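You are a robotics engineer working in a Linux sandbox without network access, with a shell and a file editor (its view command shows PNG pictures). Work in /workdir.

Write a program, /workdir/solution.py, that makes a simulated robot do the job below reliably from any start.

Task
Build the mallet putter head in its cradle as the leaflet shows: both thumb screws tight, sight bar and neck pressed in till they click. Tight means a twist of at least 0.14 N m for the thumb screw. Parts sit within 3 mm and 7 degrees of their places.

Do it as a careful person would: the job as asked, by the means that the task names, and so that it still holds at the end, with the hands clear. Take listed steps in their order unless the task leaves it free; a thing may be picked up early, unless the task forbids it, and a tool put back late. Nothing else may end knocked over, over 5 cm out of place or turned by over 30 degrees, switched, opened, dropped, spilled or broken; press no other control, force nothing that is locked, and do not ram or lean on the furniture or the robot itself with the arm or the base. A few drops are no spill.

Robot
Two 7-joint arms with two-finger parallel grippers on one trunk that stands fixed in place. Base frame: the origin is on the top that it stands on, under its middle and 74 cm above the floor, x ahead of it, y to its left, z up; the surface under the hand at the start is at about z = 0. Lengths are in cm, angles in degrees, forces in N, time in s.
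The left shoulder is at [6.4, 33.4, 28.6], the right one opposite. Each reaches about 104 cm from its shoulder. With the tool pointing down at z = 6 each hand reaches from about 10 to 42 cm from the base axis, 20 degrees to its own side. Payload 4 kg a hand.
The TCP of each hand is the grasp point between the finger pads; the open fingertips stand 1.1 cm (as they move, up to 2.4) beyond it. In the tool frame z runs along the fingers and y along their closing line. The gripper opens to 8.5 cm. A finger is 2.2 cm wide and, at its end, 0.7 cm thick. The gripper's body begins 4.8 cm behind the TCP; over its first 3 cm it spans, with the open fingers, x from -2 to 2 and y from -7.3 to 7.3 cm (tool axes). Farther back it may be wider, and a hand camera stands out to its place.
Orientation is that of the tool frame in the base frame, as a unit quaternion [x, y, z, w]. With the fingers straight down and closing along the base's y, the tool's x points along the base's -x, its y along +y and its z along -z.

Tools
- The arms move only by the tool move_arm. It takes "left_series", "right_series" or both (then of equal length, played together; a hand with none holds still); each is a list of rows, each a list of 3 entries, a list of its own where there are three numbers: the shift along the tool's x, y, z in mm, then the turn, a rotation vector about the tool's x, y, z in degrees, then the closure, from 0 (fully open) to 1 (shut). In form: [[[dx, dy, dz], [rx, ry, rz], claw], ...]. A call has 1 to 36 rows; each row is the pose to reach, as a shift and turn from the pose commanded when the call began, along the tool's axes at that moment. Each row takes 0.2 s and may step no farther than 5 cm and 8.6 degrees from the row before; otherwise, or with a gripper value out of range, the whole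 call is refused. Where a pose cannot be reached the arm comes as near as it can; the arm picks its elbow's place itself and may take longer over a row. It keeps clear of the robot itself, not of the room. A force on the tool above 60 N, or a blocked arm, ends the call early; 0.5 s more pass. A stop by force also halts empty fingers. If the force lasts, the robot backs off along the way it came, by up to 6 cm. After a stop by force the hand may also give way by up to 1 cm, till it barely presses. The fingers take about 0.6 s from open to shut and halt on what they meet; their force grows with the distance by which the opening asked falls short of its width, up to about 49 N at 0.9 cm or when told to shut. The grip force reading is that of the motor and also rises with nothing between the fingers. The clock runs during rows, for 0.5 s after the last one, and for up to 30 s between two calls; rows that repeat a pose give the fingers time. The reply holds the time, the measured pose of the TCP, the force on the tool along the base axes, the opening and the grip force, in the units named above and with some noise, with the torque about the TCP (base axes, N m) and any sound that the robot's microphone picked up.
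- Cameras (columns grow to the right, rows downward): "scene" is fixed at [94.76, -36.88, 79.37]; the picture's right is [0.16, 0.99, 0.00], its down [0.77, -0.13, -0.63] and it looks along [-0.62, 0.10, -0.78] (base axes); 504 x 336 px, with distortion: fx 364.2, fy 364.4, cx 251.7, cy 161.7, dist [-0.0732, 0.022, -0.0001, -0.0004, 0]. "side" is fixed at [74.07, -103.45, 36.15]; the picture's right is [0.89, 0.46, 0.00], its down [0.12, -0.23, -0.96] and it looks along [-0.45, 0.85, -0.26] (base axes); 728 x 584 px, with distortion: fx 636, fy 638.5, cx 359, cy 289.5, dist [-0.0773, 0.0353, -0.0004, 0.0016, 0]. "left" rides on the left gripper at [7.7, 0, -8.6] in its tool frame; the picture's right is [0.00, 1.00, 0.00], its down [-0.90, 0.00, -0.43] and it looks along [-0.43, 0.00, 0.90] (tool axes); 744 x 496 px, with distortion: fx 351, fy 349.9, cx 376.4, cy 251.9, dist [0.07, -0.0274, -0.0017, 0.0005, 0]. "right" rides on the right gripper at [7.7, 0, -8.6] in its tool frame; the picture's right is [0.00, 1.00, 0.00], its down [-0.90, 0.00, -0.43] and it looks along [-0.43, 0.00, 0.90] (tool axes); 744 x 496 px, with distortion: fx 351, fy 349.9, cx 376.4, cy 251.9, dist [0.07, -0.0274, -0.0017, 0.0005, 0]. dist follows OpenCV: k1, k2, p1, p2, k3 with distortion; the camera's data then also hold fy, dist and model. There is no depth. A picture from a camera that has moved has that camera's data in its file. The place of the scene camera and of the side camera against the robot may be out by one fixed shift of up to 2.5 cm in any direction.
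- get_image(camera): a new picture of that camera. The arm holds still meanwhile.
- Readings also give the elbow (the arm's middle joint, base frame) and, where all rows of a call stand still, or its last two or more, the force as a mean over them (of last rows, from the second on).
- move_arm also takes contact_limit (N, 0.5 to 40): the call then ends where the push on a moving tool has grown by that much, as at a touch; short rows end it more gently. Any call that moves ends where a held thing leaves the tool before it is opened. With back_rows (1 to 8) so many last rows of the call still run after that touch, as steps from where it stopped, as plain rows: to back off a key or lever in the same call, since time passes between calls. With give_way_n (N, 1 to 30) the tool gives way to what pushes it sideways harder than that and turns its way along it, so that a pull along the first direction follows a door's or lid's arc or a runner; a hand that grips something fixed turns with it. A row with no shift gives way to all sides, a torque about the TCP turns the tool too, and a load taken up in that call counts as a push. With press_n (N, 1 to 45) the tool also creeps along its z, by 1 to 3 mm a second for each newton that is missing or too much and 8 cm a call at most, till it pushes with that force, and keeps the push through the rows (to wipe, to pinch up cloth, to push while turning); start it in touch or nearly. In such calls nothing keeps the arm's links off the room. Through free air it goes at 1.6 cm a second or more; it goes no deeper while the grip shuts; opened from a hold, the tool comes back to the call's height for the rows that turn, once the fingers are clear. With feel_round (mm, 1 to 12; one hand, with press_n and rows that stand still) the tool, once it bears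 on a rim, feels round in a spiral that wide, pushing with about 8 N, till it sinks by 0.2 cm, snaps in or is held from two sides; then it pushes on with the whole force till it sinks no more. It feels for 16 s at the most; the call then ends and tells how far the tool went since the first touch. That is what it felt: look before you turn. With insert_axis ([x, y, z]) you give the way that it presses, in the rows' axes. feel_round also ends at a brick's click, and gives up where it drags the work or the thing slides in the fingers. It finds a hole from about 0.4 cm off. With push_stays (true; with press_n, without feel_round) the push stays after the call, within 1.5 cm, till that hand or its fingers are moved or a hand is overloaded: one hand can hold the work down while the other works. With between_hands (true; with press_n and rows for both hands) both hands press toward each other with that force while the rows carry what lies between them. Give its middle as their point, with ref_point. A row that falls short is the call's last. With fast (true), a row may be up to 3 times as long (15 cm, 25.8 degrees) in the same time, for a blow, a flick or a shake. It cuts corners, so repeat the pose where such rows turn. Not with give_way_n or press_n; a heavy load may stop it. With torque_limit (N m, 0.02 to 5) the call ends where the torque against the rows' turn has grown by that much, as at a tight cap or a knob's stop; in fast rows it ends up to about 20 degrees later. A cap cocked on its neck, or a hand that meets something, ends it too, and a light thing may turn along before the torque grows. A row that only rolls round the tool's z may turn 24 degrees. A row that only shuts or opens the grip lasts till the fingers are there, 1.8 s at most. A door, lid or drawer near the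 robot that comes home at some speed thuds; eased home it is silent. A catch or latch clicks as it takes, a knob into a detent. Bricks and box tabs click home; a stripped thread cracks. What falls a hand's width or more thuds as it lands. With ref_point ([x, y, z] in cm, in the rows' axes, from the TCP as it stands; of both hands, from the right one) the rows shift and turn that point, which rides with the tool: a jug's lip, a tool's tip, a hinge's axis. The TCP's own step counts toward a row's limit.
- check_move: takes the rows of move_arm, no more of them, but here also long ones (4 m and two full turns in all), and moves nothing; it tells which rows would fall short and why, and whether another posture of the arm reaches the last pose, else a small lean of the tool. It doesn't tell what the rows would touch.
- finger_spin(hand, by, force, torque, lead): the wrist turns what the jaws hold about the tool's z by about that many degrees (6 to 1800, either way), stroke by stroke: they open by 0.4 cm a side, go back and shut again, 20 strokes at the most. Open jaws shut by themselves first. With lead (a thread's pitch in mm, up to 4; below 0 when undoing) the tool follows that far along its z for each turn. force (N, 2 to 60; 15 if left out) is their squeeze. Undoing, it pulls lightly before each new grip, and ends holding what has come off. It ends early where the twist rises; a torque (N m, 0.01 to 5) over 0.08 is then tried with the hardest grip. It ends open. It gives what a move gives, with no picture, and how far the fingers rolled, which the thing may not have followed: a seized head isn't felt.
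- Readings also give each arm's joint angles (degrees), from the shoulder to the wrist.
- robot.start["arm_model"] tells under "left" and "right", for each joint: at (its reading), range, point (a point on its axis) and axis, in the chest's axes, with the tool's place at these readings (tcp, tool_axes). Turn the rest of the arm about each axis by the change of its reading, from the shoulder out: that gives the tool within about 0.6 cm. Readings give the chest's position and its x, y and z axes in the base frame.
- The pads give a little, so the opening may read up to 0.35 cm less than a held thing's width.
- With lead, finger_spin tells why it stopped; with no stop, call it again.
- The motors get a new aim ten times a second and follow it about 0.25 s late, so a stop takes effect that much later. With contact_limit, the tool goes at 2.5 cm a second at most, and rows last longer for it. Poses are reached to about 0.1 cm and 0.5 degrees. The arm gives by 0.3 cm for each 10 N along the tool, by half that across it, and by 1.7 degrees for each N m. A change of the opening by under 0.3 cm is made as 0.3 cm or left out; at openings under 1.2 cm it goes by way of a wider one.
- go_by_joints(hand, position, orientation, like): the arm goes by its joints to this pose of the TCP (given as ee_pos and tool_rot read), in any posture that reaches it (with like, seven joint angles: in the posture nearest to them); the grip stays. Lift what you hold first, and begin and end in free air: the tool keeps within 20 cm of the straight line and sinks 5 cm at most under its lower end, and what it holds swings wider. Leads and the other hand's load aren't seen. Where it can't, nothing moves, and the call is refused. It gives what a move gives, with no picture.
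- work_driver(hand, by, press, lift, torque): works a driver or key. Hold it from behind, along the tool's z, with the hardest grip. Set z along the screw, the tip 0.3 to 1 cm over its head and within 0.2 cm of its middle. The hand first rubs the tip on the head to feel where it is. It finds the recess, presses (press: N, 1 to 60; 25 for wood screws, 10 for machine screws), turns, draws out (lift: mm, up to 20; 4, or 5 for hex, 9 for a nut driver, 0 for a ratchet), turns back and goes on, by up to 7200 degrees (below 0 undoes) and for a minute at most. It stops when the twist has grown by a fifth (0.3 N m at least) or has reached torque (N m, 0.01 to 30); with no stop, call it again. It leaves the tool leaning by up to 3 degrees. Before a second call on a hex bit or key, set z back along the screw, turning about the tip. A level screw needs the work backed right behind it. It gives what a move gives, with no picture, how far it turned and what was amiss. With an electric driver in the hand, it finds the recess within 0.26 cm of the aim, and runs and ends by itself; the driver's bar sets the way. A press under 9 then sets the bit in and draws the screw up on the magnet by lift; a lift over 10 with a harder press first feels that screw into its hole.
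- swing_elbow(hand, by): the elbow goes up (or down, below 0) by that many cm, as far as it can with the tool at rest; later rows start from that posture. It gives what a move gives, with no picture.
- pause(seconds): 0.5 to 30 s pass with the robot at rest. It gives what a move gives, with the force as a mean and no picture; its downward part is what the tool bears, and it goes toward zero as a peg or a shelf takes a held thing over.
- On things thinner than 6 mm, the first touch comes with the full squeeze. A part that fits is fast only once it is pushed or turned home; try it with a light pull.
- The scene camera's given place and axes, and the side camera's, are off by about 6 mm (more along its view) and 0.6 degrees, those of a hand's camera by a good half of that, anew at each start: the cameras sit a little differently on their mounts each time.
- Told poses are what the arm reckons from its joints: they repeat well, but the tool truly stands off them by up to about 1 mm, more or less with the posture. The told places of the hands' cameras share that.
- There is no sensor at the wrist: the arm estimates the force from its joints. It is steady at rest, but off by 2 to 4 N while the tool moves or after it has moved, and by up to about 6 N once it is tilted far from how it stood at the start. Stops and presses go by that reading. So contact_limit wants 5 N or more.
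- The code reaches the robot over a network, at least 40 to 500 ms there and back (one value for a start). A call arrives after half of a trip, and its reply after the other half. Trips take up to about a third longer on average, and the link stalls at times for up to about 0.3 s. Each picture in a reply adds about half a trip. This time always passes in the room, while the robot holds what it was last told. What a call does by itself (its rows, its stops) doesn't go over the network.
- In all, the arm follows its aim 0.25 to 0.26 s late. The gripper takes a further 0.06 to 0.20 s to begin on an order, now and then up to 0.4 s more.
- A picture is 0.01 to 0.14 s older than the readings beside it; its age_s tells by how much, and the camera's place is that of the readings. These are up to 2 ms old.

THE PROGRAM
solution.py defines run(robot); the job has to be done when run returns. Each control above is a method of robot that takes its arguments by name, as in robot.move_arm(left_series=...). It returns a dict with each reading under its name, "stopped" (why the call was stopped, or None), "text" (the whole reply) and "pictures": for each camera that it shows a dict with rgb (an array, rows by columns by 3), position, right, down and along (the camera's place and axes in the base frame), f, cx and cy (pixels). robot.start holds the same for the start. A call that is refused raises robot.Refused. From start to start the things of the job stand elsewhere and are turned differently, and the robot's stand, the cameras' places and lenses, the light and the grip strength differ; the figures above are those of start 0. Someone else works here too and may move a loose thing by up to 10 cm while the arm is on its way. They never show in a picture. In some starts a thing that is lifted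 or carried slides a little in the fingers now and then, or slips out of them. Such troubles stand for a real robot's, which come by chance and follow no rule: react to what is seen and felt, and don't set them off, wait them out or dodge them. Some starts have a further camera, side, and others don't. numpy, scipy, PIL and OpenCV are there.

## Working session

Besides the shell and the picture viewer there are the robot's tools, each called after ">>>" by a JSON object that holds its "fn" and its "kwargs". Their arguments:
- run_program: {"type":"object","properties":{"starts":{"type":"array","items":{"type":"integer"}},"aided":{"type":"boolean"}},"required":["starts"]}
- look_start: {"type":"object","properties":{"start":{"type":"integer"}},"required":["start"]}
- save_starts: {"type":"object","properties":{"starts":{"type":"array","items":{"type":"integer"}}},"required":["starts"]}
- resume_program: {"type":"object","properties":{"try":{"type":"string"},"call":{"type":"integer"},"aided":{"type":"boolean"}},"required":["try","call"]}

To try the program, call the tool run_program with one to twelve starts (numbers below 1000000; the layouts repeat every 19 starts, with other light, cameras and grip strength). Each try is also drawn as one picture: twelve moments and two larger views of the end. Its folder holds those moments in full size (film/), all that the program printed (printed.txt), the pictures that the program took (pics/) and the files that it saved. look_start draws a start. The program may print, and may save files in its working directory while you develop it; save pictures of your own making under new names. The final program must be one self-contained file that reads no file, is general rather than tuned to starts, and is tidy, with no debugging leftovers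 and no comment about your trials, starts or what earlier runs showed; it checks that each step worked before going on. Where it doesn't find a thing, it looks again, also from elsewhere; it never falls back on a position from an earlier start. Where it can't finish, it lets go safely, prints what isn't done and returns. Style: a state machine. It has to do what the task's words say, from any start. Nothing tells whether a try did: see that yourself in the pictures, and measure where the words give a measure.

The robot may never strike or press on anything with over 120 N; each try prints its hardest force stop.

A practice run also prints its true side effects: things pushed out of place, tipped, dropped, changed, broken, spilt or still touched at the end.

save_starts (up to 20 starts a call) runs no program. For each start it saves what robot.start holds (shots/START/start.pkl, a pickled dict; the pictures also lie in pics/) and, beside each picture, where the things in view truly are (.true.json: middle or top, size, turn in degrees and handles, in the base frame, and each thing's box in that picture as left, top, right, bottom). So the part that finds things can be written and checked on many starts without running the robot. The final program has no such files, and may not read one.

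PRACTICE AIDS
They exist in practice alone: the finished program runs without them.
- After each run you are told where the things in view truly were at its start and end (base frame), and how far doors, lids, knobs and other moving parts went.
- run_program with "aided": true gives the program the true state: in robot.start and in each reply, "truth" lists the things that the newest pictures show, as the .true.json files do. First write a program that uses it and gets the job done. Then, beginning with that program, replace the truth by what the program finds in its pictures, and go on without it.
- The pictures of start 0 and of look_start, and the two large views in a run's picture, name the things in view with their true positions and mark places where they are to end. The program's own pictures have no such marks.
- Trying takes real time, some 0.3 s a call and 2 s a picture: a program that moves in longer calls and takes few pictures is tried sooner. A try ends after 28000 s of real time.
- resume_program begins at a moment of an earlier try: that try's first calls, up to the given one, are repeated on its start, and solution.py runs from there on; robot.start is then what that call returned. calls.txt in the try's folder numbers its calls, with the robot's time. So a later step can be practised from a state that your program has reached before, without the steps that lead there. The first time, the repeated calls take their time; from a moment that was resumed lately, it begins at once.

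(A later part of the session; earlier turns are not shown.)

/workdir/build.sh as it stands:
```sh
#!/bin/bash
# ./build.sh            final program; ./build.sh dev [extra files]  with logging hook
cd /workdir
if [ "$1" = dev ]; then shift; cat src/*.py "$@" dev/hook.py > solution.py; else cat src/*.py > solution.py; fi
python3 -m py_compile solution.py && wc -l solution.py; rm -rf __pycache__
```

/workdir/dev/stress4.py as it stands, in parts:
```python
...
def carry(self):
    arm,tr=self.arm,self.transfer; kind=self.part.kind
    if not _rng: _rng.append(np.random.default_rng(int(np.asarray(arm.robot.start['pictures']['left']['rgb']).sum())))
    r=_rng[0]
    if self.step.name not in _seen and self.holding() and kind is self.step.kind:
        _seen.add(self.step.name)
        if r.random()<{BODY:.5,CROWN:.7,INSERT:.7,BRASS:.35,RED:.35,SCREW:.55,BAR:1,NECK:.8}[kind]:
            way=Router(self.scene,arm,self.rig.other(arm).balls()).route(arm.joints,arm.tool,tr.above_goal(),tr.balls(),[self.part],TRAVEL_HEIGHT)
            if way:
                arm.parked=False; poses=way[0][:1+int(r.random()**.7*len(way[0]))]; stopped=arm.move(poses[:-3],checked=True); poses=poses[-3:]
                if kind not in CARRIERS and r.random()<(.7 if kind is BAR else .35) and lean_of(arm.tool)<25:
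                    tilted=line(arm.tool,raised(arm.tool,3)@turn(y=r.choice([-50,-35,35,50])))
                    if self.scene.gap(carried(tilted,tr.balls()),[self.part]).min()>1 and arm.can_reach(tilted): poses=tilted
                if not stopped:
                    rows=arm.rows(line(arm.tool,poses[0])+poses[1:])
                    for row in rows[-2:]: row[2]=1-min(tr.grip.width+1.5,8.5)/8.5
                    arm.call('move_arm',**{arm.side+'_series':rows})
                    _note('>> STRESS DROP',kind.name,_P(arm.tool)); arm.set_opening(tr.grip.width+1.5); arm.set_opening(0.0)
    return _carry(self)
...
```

```bash
cd /workdir && grep -n "insert_righted\|bar_belied\|faces_shown" src/*.py && sed -n 1,47p src/40_find.py && grep -n "insert_righted(" -B25 -A12 src/40_find.py | sed -n 45,120p
```

```text
src/40_find.py:29:def faces_shown(frame, half, views):
src/40_find.py:39:def bar_belied(pose, views):
src/40_find.py:42:    for face, colours in faces_shown(pose @ shift(z=0.5) @ turn(z=90), (1.8, 0.8, 0.5), views):
src/40_find.py:48:def insert_righted(pose, views):
src/40_find.py:51:    for _, colours in faces_shown(pose @ shift(z=1.1) @ turn(x=90), (1.9, 0.9, 0.24), views):
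src/40_find.py:378:            if self.kind is BAR and bar_belied(thing.pose, views):
src/40_find.py:381:                thing.pose = insert_righted(thing.pose, views)


# ------------------------------------------------------------------------------------------------
# The scene: what stands where
# ------------------------------------------------------------------------------------------------

WORK_DEPTH = 38.0
WIDE_MARGIN, NARROW_MARGIN = 1.5, 0.3
CELL = 0.35
TABLE = np.stack(np.meshgrid(np.arange(-12, 82, CELL), np.arange(-72, 62, CELL)), -1)
NECK_BERTHS = [flat(*BLOCK_SOCKET, 0.2, yaw) for yaw in (0, 90, 180, 270)]
BERTHS = {INSERT: [shift(*BLOCK_SLOT, 0.2)],
          NECK: [berth @ shift(z=0.6) @ turn(*lean) @ shift(z=-0.6)
                 for berth in NECK_BERTHS for lean in ((0, 0), (5, 0), (4, 4))],
          SCREW: [shift(*place, 0.3) for place in BLOCK_HOLES]}
ASKEW = {INSERT: [shift(0, -4.67) @ turn(z=side) @ shift(2.77 - 2.2 / np.tan(np.radians(lean)), 0, 0.4)
                  @ turn(y=-lean) @ shift(2.7) for side in (0, 180) for lean in (26, 29, 33, 38, 45, 54, 65, 78, 90)],
         CROWN: [shift(z=2.2) @ turn(*lean) for lean in ((5, 0), (-5, 0), (0, 4), (0, -4))]}
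LEANS = {BAR: ((0, 25), (0, -25), (15, 0), (-15, 0)), INSERT: ((0, 18), (0, -18))}
FACE_GRID = np.stack(np.meshgrid(np.linspace(-1, 1, 31), np.linspace(-1, 1, 91)), -1)


def sharpest(views, point, count):
    """The views that show a point largest."""
    views = [view for view in views if view.shows(view.project(point))]
    return sorted(views, key=lambda view: np.linalg.norm(view.eye - point))[:count]


def faces_shown(frame, half, views):
    """For a slab of that half size round the frame's origin, which of its two faces (1 or -1, along z)
    each view looks at, and its colours in rows along x."""
    for view in views:
        facing = unit(apply(inverse(frame), view.eye))[2]
        pixels = view.project(apply(frame, lifted(FACE_GRID, np.sign(facing)) * half))
        if abs(facing) > 0.68 and view.shows(pixels).all():
            yield np.sign(facing), sample(view.image, pixels) + 6


def bar_belied(pose, views):
    """Whether a sight bar at this pose shows no dark line on its top, or shows one on its underside."""
    belied = []
    for face, colours in faces_shown(pose @ shift(z=0.5) @ turn(z=90), (1.8, 0.8, 0.5), views):
        light = colours.mean(-1)
        belied.append((np.median(light.min(0) / np.median(light, axis=0)) < 0.82) != (face > 0))
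    return bool(belied) and all(belied)


361-
362-    def measure(self, pose, spread, error):
363-        """The thing near a pose that may be off by so many cm, fitted to the edges and rated."""
364-        thing = Thing(self.kind, pose, spread)
365-        views = sharpest(self.views, thing.centre, 3)
366-        if views:
367-            others = [other for other in self.scene.around(thing, 0.5) if other is not self.but]
368-            thing.scale = views[0].scale(thing.centre)
369-            thing.matches = fit_edges([thing], views, spread, reaches_for(error, thing.scale), others)
370-            if spread is LOOSE:
371-                thing.pose = self.grounded(thing.pose, views[0].eye)
372-                thing.matches = fit_edges([thing], views, (0.5, 0.5, 0.04, 3, 3, 5), (3, 2, 2), others)
373-            if self.kind not in CARRIERS:
374-                thing.footing = abs(min([apply(thing.pose, thing.solid.corners)[:, 2].min()] + [
375-                    thing.gap(other) for other in others if other.seated or other.kind in CARRIERS]))
376-            shown = max(view.share_shown(thing) for view in views)
377-            thing.colour = self.agreement(thing.pose, views, others) * np.interp(shown, (0.3, 0.75), (0, 1))
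378-            if self.kind is BAR and bar_belied(thing.pose, views):
379-                thing.colour *= 0.3
380-            if self.kind is INSERT and abs(thing.pose[2, 1]) > 0.7 and thing.scale > 12:
381:                thing.pose = insert_righted(thing.pose, views)
382-        return thing
383-
384-    def in_berths(self, place=None):
385-        """Readings of the holes of the parts block that are meant for the kind, or of those near a place."""
386-        return [self.measure(pose, SHAKY if self.kind is NECK else FIRM, 0.4) for pose in self.scene.berths(self.kind)
387-                if place is None or np.linalg.norm(pose[:2, 3] - place) < self.kind.solid.radius]
388-
389-    def over_window(self):
390-        """The reading of a sight bar that lies over the window of the seated crown plate, if one does.
391-        Its colour does not stand out there, so its edges have to be plain."""
392-        crowns = [crown for crown in self.scene.all(CROWN) if crown.seated and self.kind is BAR]
393-        readings = [self.examine(apply(crown.pose, HOLLOW)[:2]) for crown in crowns]
```

```bash
cd /workdir && sed -e 's/{BODY:.5,CROWN:.7,INSERT:.7,BRASS:.35,RED:.35,SCREW:.55,BAR:1,NECK:.8}/{BODY:0,CROWN:.7,INSERT:1,BRASS:.35,RED:.35,SCREW:.55,BAR:1,NECK:.8}/' dev/stress4.py > dev/stress5.py && cat >> dev/stress5.py <<'EOF'
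_steps=leaflet_steps
def leaflet_steps(): return _steps()[:2]
EOF
./build.sh dev dev/stress5.py; grep -n "def finish" -A25 src/70_job.py
```

```text
2905 solution.py
620:    def finish(self):
621-        for arm in self.rig.arms:
622-            self.rig.park(arm)
623-        print("The putter head is built.")
624-
625-    def give_up(self):
626-        """Sets down what the hand holds, takes both hands away and tells what is left to do."""
627-        self.free_hand()
628-        for arm in self.rig.arms:
629-            if arm.parking is not None:
630-                self.rig.park(arm)
631-        print("Not done: " + "; ".join(step.name for step in self.steps) + ".")
632-
633-
634-def run(robot):
635-    Job(robot).run()
```

>>> {"fn": "run_program", "kwargs": {"starts": [69,62,95,96,97,98,99,100], "aided": true}}

```text
start 69: the program ran to its end; ended at 546 s after 371 calls; force stops 0; side effects: none; picture: runs/040_start69/film.png
truly, at the start (base frame, cm): mallet body middle [22.6, -4.7, 1.3], turned -106.0 degrees; face insert middle [40.0, -41.1, 1.3], turned -123.0 degrees; brass weight middle [26.5, -23.2, 1.7], turned 82.0 degrees; brass weight middle [16.0, -31.9, 1.1], turned 3.0 degrees; red weight middle [19.4, -37.8, 1.1], turned 176.0 degrees; red weight middle [32.5, -9.6, 1.1], turned 78.0 degrees; crown plate middle [40.9, 20.1, 1.0], turned 49.0 degrees; thumb screw middle [42.0, -22.2, 1.0], turned 103.0 degrees; thumb screw middle [41.9, -28.4, 1.0], turned -73.0 degrees; sight bar middle [33.9, -16.1, 2.1], turned 48.0 degrees; putter neck middle [15.1, -20.3, 1.1], turned 159.0 degrees; leaflet middle [56.9, -16.6, 13.3], turned -92.0 degrees; parts block middle [34.0, -43.1, 0.7], turned -123.0 degrees; crown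 rest middle [32.9, 14.5, 0.5], turned -90.0 degrees; masking tape middle [70.0, -63.0, 1.3], turned -90.0 degrees; mug middle [58.0, -83.0, 4.8], turned -50.0 degrees
truly, at the end (base frame, cm): mallet body middle [30.5, -20.1, 2.1], turned -90.0 degrees; face insert middle [25.8, -20.1, 2.3], turned 89.0 degrees; brass weight middle [39.5, -6.6, 0.9], turned 91.0 degrees; brass weight middle [16.0, -31.9, 1.1], turned 3.0 degrees; red weight middle [19.4, -37.8, 1.1], turned 176.0 degrees; red weight middle [32.5, -9.6, 1.1], turned 78.0 degrees; crown plate middle [40.9, 20.1, 1.0], turned 49.0 degrees; thumb screw middle [42.0, -22.2, 1.0], turned 103.0 degrees; thumb screw middle [41.9, -28.4, 1.0], turned -73.0 degrees; sight bar middle [34.9, 1.2, 0.5], turned 0.0 degrees; putter neck middle [15.1, -20.3, 1.1], turned 159.0 degrees; parts block middle [34.0, -43.1, 0.7], turned -123.0 degrees
5 setbacks: the sight bar slipped out of the fingers | the face insert slipped out of the fingers | the face insert is not in its seat | nothing comes out of the body's hollow | the face insert is not in its seat 
 The putter head is built.
calls 371 peak MB 337

start 62: the program ran to its end; ended at 356 s after 255 calls; force stops 0; side effects: none; picture: runs/040_start62/film.png
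truly, at the start (base frame, cm): mallet body middle [17.1, -4.3, 1.3], turned 57.0 degrees; face insert middle [46.0, -26.6, 1.3], turned -39.0 degrees; brass weight middle [53.6, -21.4, 1.1], turned 22.0 degrees; brass weight middle [55.6, -26.5, 1.1], turned -95.0 degrees; red weight middle [44.2, -46.6, 1.1], turned 21.0 degrees; red weight middle [42.6, -14.6, 1.1], turned 121.0 degrees; crown plate middle [0.4, 19.1, 1.2], turned 0.0 degrees; thumb screw middle [30.0, -1.7, 1.0], turned 70.0 degrees; thumb screw middle [39.7, -22.3, 1.0], turned 130.0 degrees; sight bar middle [29.3, -38.3, 0.5], turned -157.0 degrees; putter neck middle [53.1, -33.6, 4.3], turned -39.0 degrees; leaflet middle [41.5, 6.4, 13.3], turned -43.0 degrees; parts block middle [47.4, -32.9, 0.7], turned -39.0 degrees
truly, at the end (base frame, cm): mallet body middle [28.6, -13.7, 2.1], turned -45.0 degrees; face insert middle [25.3, -17.0, 2.3], turned 135.0 degrees; brass weight middle [53.6, -21.4, 1.1], turned 22.0 degrees; brass weight middle [55.6, -26.5, 1.1], turned -95.0 degrees; red weight middle [44.2, -46.6, 1.1], turned 21.0 degrees; red weight middle [42.6, -14.6, 1.1], turned 121.0 degrees; crown plate middle [0.4, 19.1, 1.2], turned 0.0 degrees; thumb screw middle [30.0, -1.7, 1.0], turned 70.0 degrees; thumb screw middle [39.7, -22.3, 1.0], turned 130.0 degrees; sight bar middle [29.3, -38.3, 0.5], turned -157.0 degrees; putter neck middle [53.1, -33.6, 4.3], turned -39.0 degrees; leaflet middle [41.5, 6.4, 13.3], turned -43.0 degrees; ferrules carton middle [26.2, 47.4, 2.8], turned -48.0 degrees; parts block middle [47.4, -32.9, 0.7], turned -39.0 degrees; crown rest middle [6.5, 16.4, 0.5], turned -83.0 degrees
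3 setbacks: the face insert slipped out of the fingers | the face insert is not in its seat | the jaws have shut to 0.00 cm, but not on the face insert as 
 The putter head is built.
calls 255 peak MB 314

start 95: the program ran to its end; ended at 472 s after 279 calls; force stops 0; side effects: none; picture: runs/040_start95/film.png
truly, at the start (base frame, cm): mallet body middle [18.6, -18.5, 1.3], turned 90.0 degrees; face insert middle [48.1, -28.7, 1.3], turned -45.0 degrees; brass weight middle [34.7, -22.2, 1.9], turned 34.0 degrees; brass weight middle [29.2, -23.5, 2.7], turned 97.0 degrees; red weight middle [67.2, -38.6, 1.1], turned 92.0 degrees; red weight middle [38.9, -12.2, 1.1], turned -117.0 degrees; crown plate middle [25.8, 9.2, 1.2], turned 137.0 degrees; thumb screw middle [34.8, -31.6, 1.0], turned -32.0 degrees; thumb screw middle [31.7, -37.8, 1.0], turned -50.0 degrees; sight bar middle [34.7, -52.6, 0.5], turned 68.0 degrees; putter neck middle [23.3, -38.2, 1.1], turned 163.0 degrees; leaflet middle [61.2, -6.2, 13.3], turned -32.0 degrees; parts block middle [48.9, -35.1, 0.7], turned -45.0 degrees; crown rest middle [22.0, 5.0, 0.5], turned -59.0 degrees
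truly, at the end (base frame, cm): mallet body middle [35.7, -20.9, 2.1], turned -44.0 degrees; face insert middle [32.5, -24.3, 2.3], turned -44.0 degrees; brass weight middle [32.1, -4.7, 1.1], turned 36.0 degrees; brass weight middle [29.2, -23.5, 2.7], turned 97.0 degrees; red weight middle [67.2, -38.6, 1.1], turned 92.0 degrees; red weight middle [38.9, -12.2, 1.1], turned -117.0 degrees; crown plate middle [25.8, 9.2, 1.2], turned 137.0 degrees; thumb screw middle [34.8, -31.6, 1.0], turned -32.0 degrees; thumb screw middle [31.7, -37.8, 1.0], turned -50.0 degrees; sight bar middle [34.7, -52.6, 0.5], turned 68.0 degrees; putter neck middle [23.3, -38.2, 1.1], turned 163.0 degrees; ferrules carton middle [33.2, 40.3, 2.8], turned -48.0 degrees; crown rest middle [22.0, 5.0, 0.5], turned -59.0 degrees; parts block middle [48.9, -35.1, 0.7], turned -45.0 degrees; lead tape carton middle [21.9, 50.2, 2.8], turned -41.0 degrees
2 setbacks: the face insert slipped out of the fingers | the face insert is not in its seat 
 The putter head is built.
calls 279 peak MB 341

start 96: the program ran to its end; ended at 455 s after 261 calls; force stops 0; side effects: none; picture: runs/040_start96/film.png
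truly, at the start (base frame, cm): mallet body middle [30.7, 15.5, 1.3], turned -97.0 degrees; face insert middle [29.6, -20.6, 1.3], turned -91.0 degrees; brass weight middle [13.2, -15.0, 1.1], turned -172.0 degrees; brass weight middle [26.7, -8.8, 1.7], turned 14.0 degrees; red weight middle [35.2, -21.2, 1.1], turned -132.0 degrees; red weight middle [20.5, -10.6, 2.7], turned 93.0 degrees; crown plate middle [37.8, 38.7, 0.4], turned -127.0 degrees; thumb screw middle [13.9, 8.8, 1.0], turned -89.0 degrees; thumb screw middle [37.0, -8.7, 1.0], turned 134.0 degrees; sight bar middle [32.5, -42.3, 0.5], turned -169.0 degrees; putter neck middle [6.8, -14.9, 1.1], turned -21.0 degrees; leaflet middle [52.8, 2.4, 13.3], turned -82.0 degrees; crown rest middle [27.9, 29.5, 0.5], turned -90.0 degrees; parts block middle [25.5, -25.6, 0.7], turned -91.0 degrees; masking tape middle [65.0, -48.0, 1.3], turned -90.0 degrees; ferrules carton middle [67.0, 40.0, 2.8], turned -93.0 degrees
truly, at the end (base frame, cm): mallet body middle [25.6, -5.1, 2.1], turned -90.0 degrees; face insert middle [20.9, -5.1, 2.3], turned -90.0 degrees; brass weight middle [13.2, -15.0, 1.1], turned -172.0 degrees; brass weight middle [39.0, -15.3, 0.9], turned -45.0 degrees; red weight middle [35.2, -21.2, 1.1], turned -132.0 degrees; red weight middle [-2.6, -11.0, 1.1], turned 91.0 degrees; crown plate middle [37.8, 38.7, 0.4], turned -127.0 degrees; thumb screw middle [13.9, 8.8, 1.0], turned -89.0 degrees; thumb screw middle [37.0, -8.7, 1.0], turned 134.0 degrees; sight bar middle [32.5, -42.3, 0.5], turned -169.0 degrees; putter neck middle [6.8, -14.9, 1.1], turned -21.0 degrees; crown rest middle [27.9, 29.5, 0.5], turned -90.0 degrees; parts block middle [25.5, -25.6, 0.7],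 turned -91.0 degrees; mug middle [53.0, -68.0, 4.8], turned -50.0 degrees
1 setbacks: the face insert slipped out of the fingers 
 The putter head is built.
calls 261 peak MB 331

start 97: the program ran to its end; ended at 422 s after 251 calls; force stops 0; side effects: none; picture: runs/040_start97/film.png
truly, at the start (base frame, cm): mallet body middle [14.5, -12.7, 1.3], turned -121.0 degrees; face insert middle [32.4, -42.1, 1.3], turned -87.0 degrees; brass weight middle [27.8, -10.2, 1.1], turned 24.0 degrees; brass weight middle [18.7, -43.5, 1.1], turned 75.0 degrees; red weight middle [36.7, -30.0, 1.1], turned 86.0 degrees; red weight middle [18.6, -25.7, 1.1], turned -71.0 degrees; crown plate middle [34.1, 24.1, 1.0], turned 151.0 degrees; thumb screw middle [36.6, -33.9, 1.0], turned -1.0 degrees; thumb screw middle [38.5, -9.8, 1.0], turned 149.0 degrees; sight bar middle [26.7, -25.2, 2.1], turned 11.0 degrees; putter neck middle [40.0, -21.3, 1.1], turned 139.0 degrees; leaflet middle [56.4, -22.6, 13.3], turned -95.0 degrees; crown rest middle [32.9, 14.5, 0.5], turned -90.0 degrees; parts block middle [28.6, -47.2, 0.7], turned -87.0 degrees; masking tape middle [70.0, -63.0, 1.3], turned -90.0 degrees; ferrules carton middle [72.0, 25.0, 2.8], turned -93.0 degrees
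truly, at the end (base frame, cm): mallet body middle [30.4, -20.0, 2.1], turned -90.0 degrees; face insert middle [25.8, -20.1, 2.3], turned 90.0 degrees; brass weight middle [27.8, -10.2, 1.1], turned 24.0 degrees; brass weight middle [18.7, -43.5, 1.1], turned 75.0 degrees; red weight middle [36.7, -30.0, 1.1], turned 86.0 degrees; red weight middle [18.6, -25.7, 1.1], turned -71.0 degrees; crown plate middle [34.1, 24.1, 1.0], turned 151.0 degrees; thumb screw middle [36.6, -33.9, 1.0], turned -1.0 degrees; thumb screw middle [38.5, -9.8, 1.0], turned 149.0 degrees; sight bar middle [32.8, -2.5, 0.5], turned 0.0 degrees; putter neck middle [40.0, -21.3, 1.1], turned 139.0 degrees; parts block middle [28.6, -47.2, 0.7], turned -87.0 degrees; leaflet middle [56.4, -22.6, 13.3], turned -95.0 degrees
4 setbacks: the face insert slipped out of the fingers | the face insert is not in its seat | the face insert does not lie as it did | the face insert does not lie as it did 
 The putter head is built.
calls 251 peak MB 336

start 98: the program ran to its end; ended at 380 s after 230 calls; force stops 0; side effects: none; picture: runs/040_start98/film.png
truly, at the start (base frame, cm): mallet body middle [21.9, 2.7, 1.3], turned 111.0 degrees; face insert middle [38.1, -32.8, 1.3], turned -101.0 degrees; brass weight middle [25.0, -12.3, 2.7], turned -99.0 degrees; brass weight middle [38.7, -18.0, 1.1], turned -29.0 degrees; red weight middle [16.0, -38.0, 1.1], turned -138.0 degrees; red weight middle [19.4, -8.5, 1.1], turned -117.0 degrees; crown plate middle [39.2, 38.4, 0.4], turned 0.0 degrees; thumb screw middle [39.6, -6.8, 1.0], turned -51.0 degrees; thumb screw middle [32.7, -18.7, 0.8], turned -5.0 degrees; sight bar middle [27.0, -18.7, 1.4], turned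 -115.0 degrees; putter neck middle [9.3, -15.2, 1.1], turned -46.0 degrees; parts block middle [33.2, -36.9, 0.7], turned -101.0 degrees; leaflet middle [56.4, -20.7, 13.3], turned -90.0 degrees; crown rest middle [32.9, 24.5, 0.5], turned -90.0 degrees; masking tape middle [70.0, -53.0, 1.3], turned -90.0 degrees; mug middle [58.0, -73.0, 4.8], turned -50.0 degrees
truly, at the end (base frame, cm): mallet body middle [30.5, -10.0, 2.1], turned -90.0 degrees; face insert middle [25.8, -10.0, 2.3], turned -90.0 degrees; brass weight middle [34.6, 4.7, 1.1], turned -99.0 degrees; brass weight middle [38.7, -18.0, 1.1], turned -29.0 degrees; red weight middle [16.0, -38.0, 1.1], turned -138.0 degrees; red weight middle [19.4, -8.5, 1.1], turned -117.0 degrees; crown plate middle [39.2, 38.4, 0.4], turned 0.0 degrees; thumb screw middle [39.6, -6.8, 1.0], turned -51.0 degrees; thumb screw middle [32.7, -18.7, 0.8], turned -5.0 degrees; sight bar middle [27.0, -18.7, 1.4], turned -115.0 degrees; putter neck middle [9.3, -15.2, 1.1], turned -46.0 degrees; parts block middle [33.2, -36.9, 0.7], turned -101.0 degrees; crown rest middle [32.9, 24.5, 0.5], turned -90.0 degrees
2 setbacks: the face insert slipped out of the fingers | no grip found for the face insert 
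 The putter head is built.
calls 230 peak MB 334

start 99: the program ran to its end; ended at 195 s after 153 calls; force stops 0; side effects: none; picture: runs/040_start99/film.png
truly, at the start (base frame, cm): mallet body middle [13.7, -17.8, 1.3], turned -96.0 degrees; face insert middle [54.1, -32.4, 1.3], turned -54.0 degrees; brass weight middle [25.0, -5.7, 1.1], turned 156.0 degrees; brass weight middle [65.8, -35.8, 1.1], turned 149.0 degrees; red weight middle [51.4, -53.4, 1.1], turned -162.0 degrees; red weight middle [40.1, -40.1, 1.1], turned -14.0 degrees; crown plate middle [14.6, 14.5, 1.1], turned 99.0 degrees; thumb screw middle [31.6, -9.1, 1.0], turned 106.0 degrees; thumb screw middle [28.8, -25.9, 1.0], turned -66.0 degrees; sight bar middle [33.8, -37.7, 0.5], turned -31.0 degrees; putter neck middle [21.2, -29.4, 1.1], turned 25.0 degrees; leaflet middle [51.8, -2.8, 13.3], turned -49.0 degrees; parts block middle [53.9, -38.8, 0.7], turned -54.0 degrees
truly, at the end (base frame, cm): mallet body middle [35.7, -20.9, 2.1], turned -45.0 degrees; face insert middle [32.4, -24.2, 2.3], turned -45.0 degrees; brass weight middle [25.0, -5.7, 1.1], turned 156.0 degrees; brass weight middle [65.8, -35.8, 1.1], turned 149.0 degrees; red weight middle [51.4, -53.4, 1.1], turned -162.0 degrees; red weight middle [40.1, -40.1, 1.1], turned -14.0 degrees; crown plate middle [14.6, 14.5, 1.1], turned 99.0 degrees; thumb screw middle [31.6, -9.1, 1.0], turned 106.0 degrees; thumb screw middle [28.8, -25.9, 1.0], turned -66.0 degrees; sight bar middle [33.8, -37.7, 0.5], turned -31.0 degrees; putter neck middle [21.2, -29.4, 1.1], turned 25.0 degrees; ferrules carton middle [33.2, 40.3, 2.8], turned -48.0 degrees; leaflet middle [51.8, -2.8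, 13.3], turned -49.0 degrees; crown rest middle [13.0, 5.2, 0.5], turned -45.0 degrees; parts block middle [53.9, -38.8, 0.7], turned -54.0 degrees; lead tape carton middle [21.9, 50.2, 2.8], turned -41.0 degrees
2 setbacks: the face insert slipped out of the fingers | the face insert is not in its seat 
 The putter head is built.
calls 153 peak MB 300

start 100: the program ran to its end; ended at 264 s after 177 calls; force stops 0; side effects: none; picture: runs/040_start100/film.png
truly, at the start (base frame, cm): mallet body middle [17.1, -4.3, 1.3], turned 57.0 degrees; face insert middle [46.0, -26.6, 1.3], turned -39.0 degrees; brass weight middle [53.6, -21.4, 1.1], turned 22.0 degrees; brass weight middle [55.6, -26.5, 1.1], turned -95.0 degrees; red weight middle [44.2, -46.6, 1.1], turned 21.0 degrees; red weight middle [42.6, -14.6, 1.1], turned 121.0 degrees; crown plate middle [0.4, 19.1, 1.2], turned 0.0 degrees; thumb screw middle [30.0, -1.7, 1.0], turned 70.0 degrees; thumb screw middle [39.7, -22.3, 1.0], turned 130.0 degrees; sight bar middle [29.3, -38.3, 0.5], turned -157.0 degrees; putter neck middle [53.1, -33.6, 4.3], turned -39.0 degrees; leaflet middle [41.5, 6.4, 13.3], turned -43.0 degrees; parts block middle [47.4, -32.9, 0.7], turned -39.0 degrees; crown rest middle [6.5, 16.4, 0.5], turned -83.0 degrees
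truly, at the end (base frame, cm): mallet body middle [28.6, -13.8, 2.1], turned -45.0 degrees; face insert middle [25.3, -17.1, 2.3], turned -45.0 degrees; brass weight middle [53.6, -21.4, 1.1], turned 22.0 degrees; brass weight middle [55.6, -26.5, 1.1], turned -95.0 degrees; red weight middle [44.2, -46.6, 1.1], turned 21.0 degrees; red weight middle [42.6, -14.6, 1.1], turned 121.0 degrees; crown plate middle [0.4, 19.1, 1.2], turned 0.0 degrees; thumb screw middle [30.0, -1.7, 1.0], turned 70.0 degrees; thumb screw middle [39.7, -22.3, 1.0], turned 130.0 degrees; sight bar middle [29.3, -38.3, 0.5], turned -157.0 degrees; putter neck middle [53.1, -33.7, 4.3], turned -39.0 degrees; leaflet middle [41.5, 6.4, 13.3], turned -43.0 degrees; parts block middle [47.3, -33.0, 0.7], turned -39.0 degrees; ferrules carton middle [26.2, 47.4, 2.8], turned -48.0 degrees; crown rest middle [6.5, 16.4, 0.5], turned -83.0 degrees
1 setbacks: the face insert slipped out of the fingers 
 The putter head is built.
calls 177 peak MB 310
```

```bash
cd /workdir && for d in runs/040_*; do echo $d $(grep TILTS $d/trace.txt); done
```

```text
runs/040_start100 >> TILTS [('crown plate', 7), ('thumb screw', 180), ('putter neck', 5)]
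runs/040_start62 >> TILTS [('crown plate', 7), ('thumb screw', 180), ('putter neck', 4)]
runs/040_start69 >> TILTS [('brass weight', 90), ('crown plate', 5), ('putter neck', 90)]
runs/040_start95 >> TILTS [('crown plate', 8), ('thumb screw', 90), ('putter neck', 90)]
runs/040_start96 >> TILTS [('brass weight', 90), ('putter neck', 90)]
runs/040_start97 >> TILTS [('crown plate', 6), ('putter neck', 90)]
runs/040_start98 >> TILTS [('thumb screw', 57), ('sight bar', 28), ('putter neck', 90)]
runs/040_start99 >> TILTS [('crown plate', 5), ('putter neck', 90)]
```

```bash
cd /workdir && ./build.sh && cp -r src tmp/src_v12 && awk 'length>120' solution.py | wc -l && grep -n "open(\|pickle\|truth\|_note" solution.py; python3 -m pyflakes solution.py 2>/dev/null; sed -n 1,20p solution.py
```

```text
2758 solution.py
0
973:    def hollow_open(self):
979:        if thing.kind in CARRIERS or not self.hollow_open():
2656:            hidden = step.kind.grey and step.kind in scene.missing() and scene.hollow_open() and not self.fished
"""Builds the mallet putter head in its cradle.

Lengths are in cm, angles in degrees, forces in N.  A pose is a 4 x 4 matrix.  The frames of the
cradle and of all parts have x along the putter's face, y towards its back and z up, with z = 0
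at the underside.

Every thing is known as a solid model.  It is found in the pictures of the hand cameras by its
colours and then measured by its edges.  Grips and ways are planned against these models, and a
state machine works through the steps of the leaflet, checking each before it goes on.
"""
import functools
import itertools

import cv2
import numpy as np
from scipy.optimize import linprog
from scipy.sparse.csgraph import dijkstra
from scipy.spatial.transform import Rotation
```

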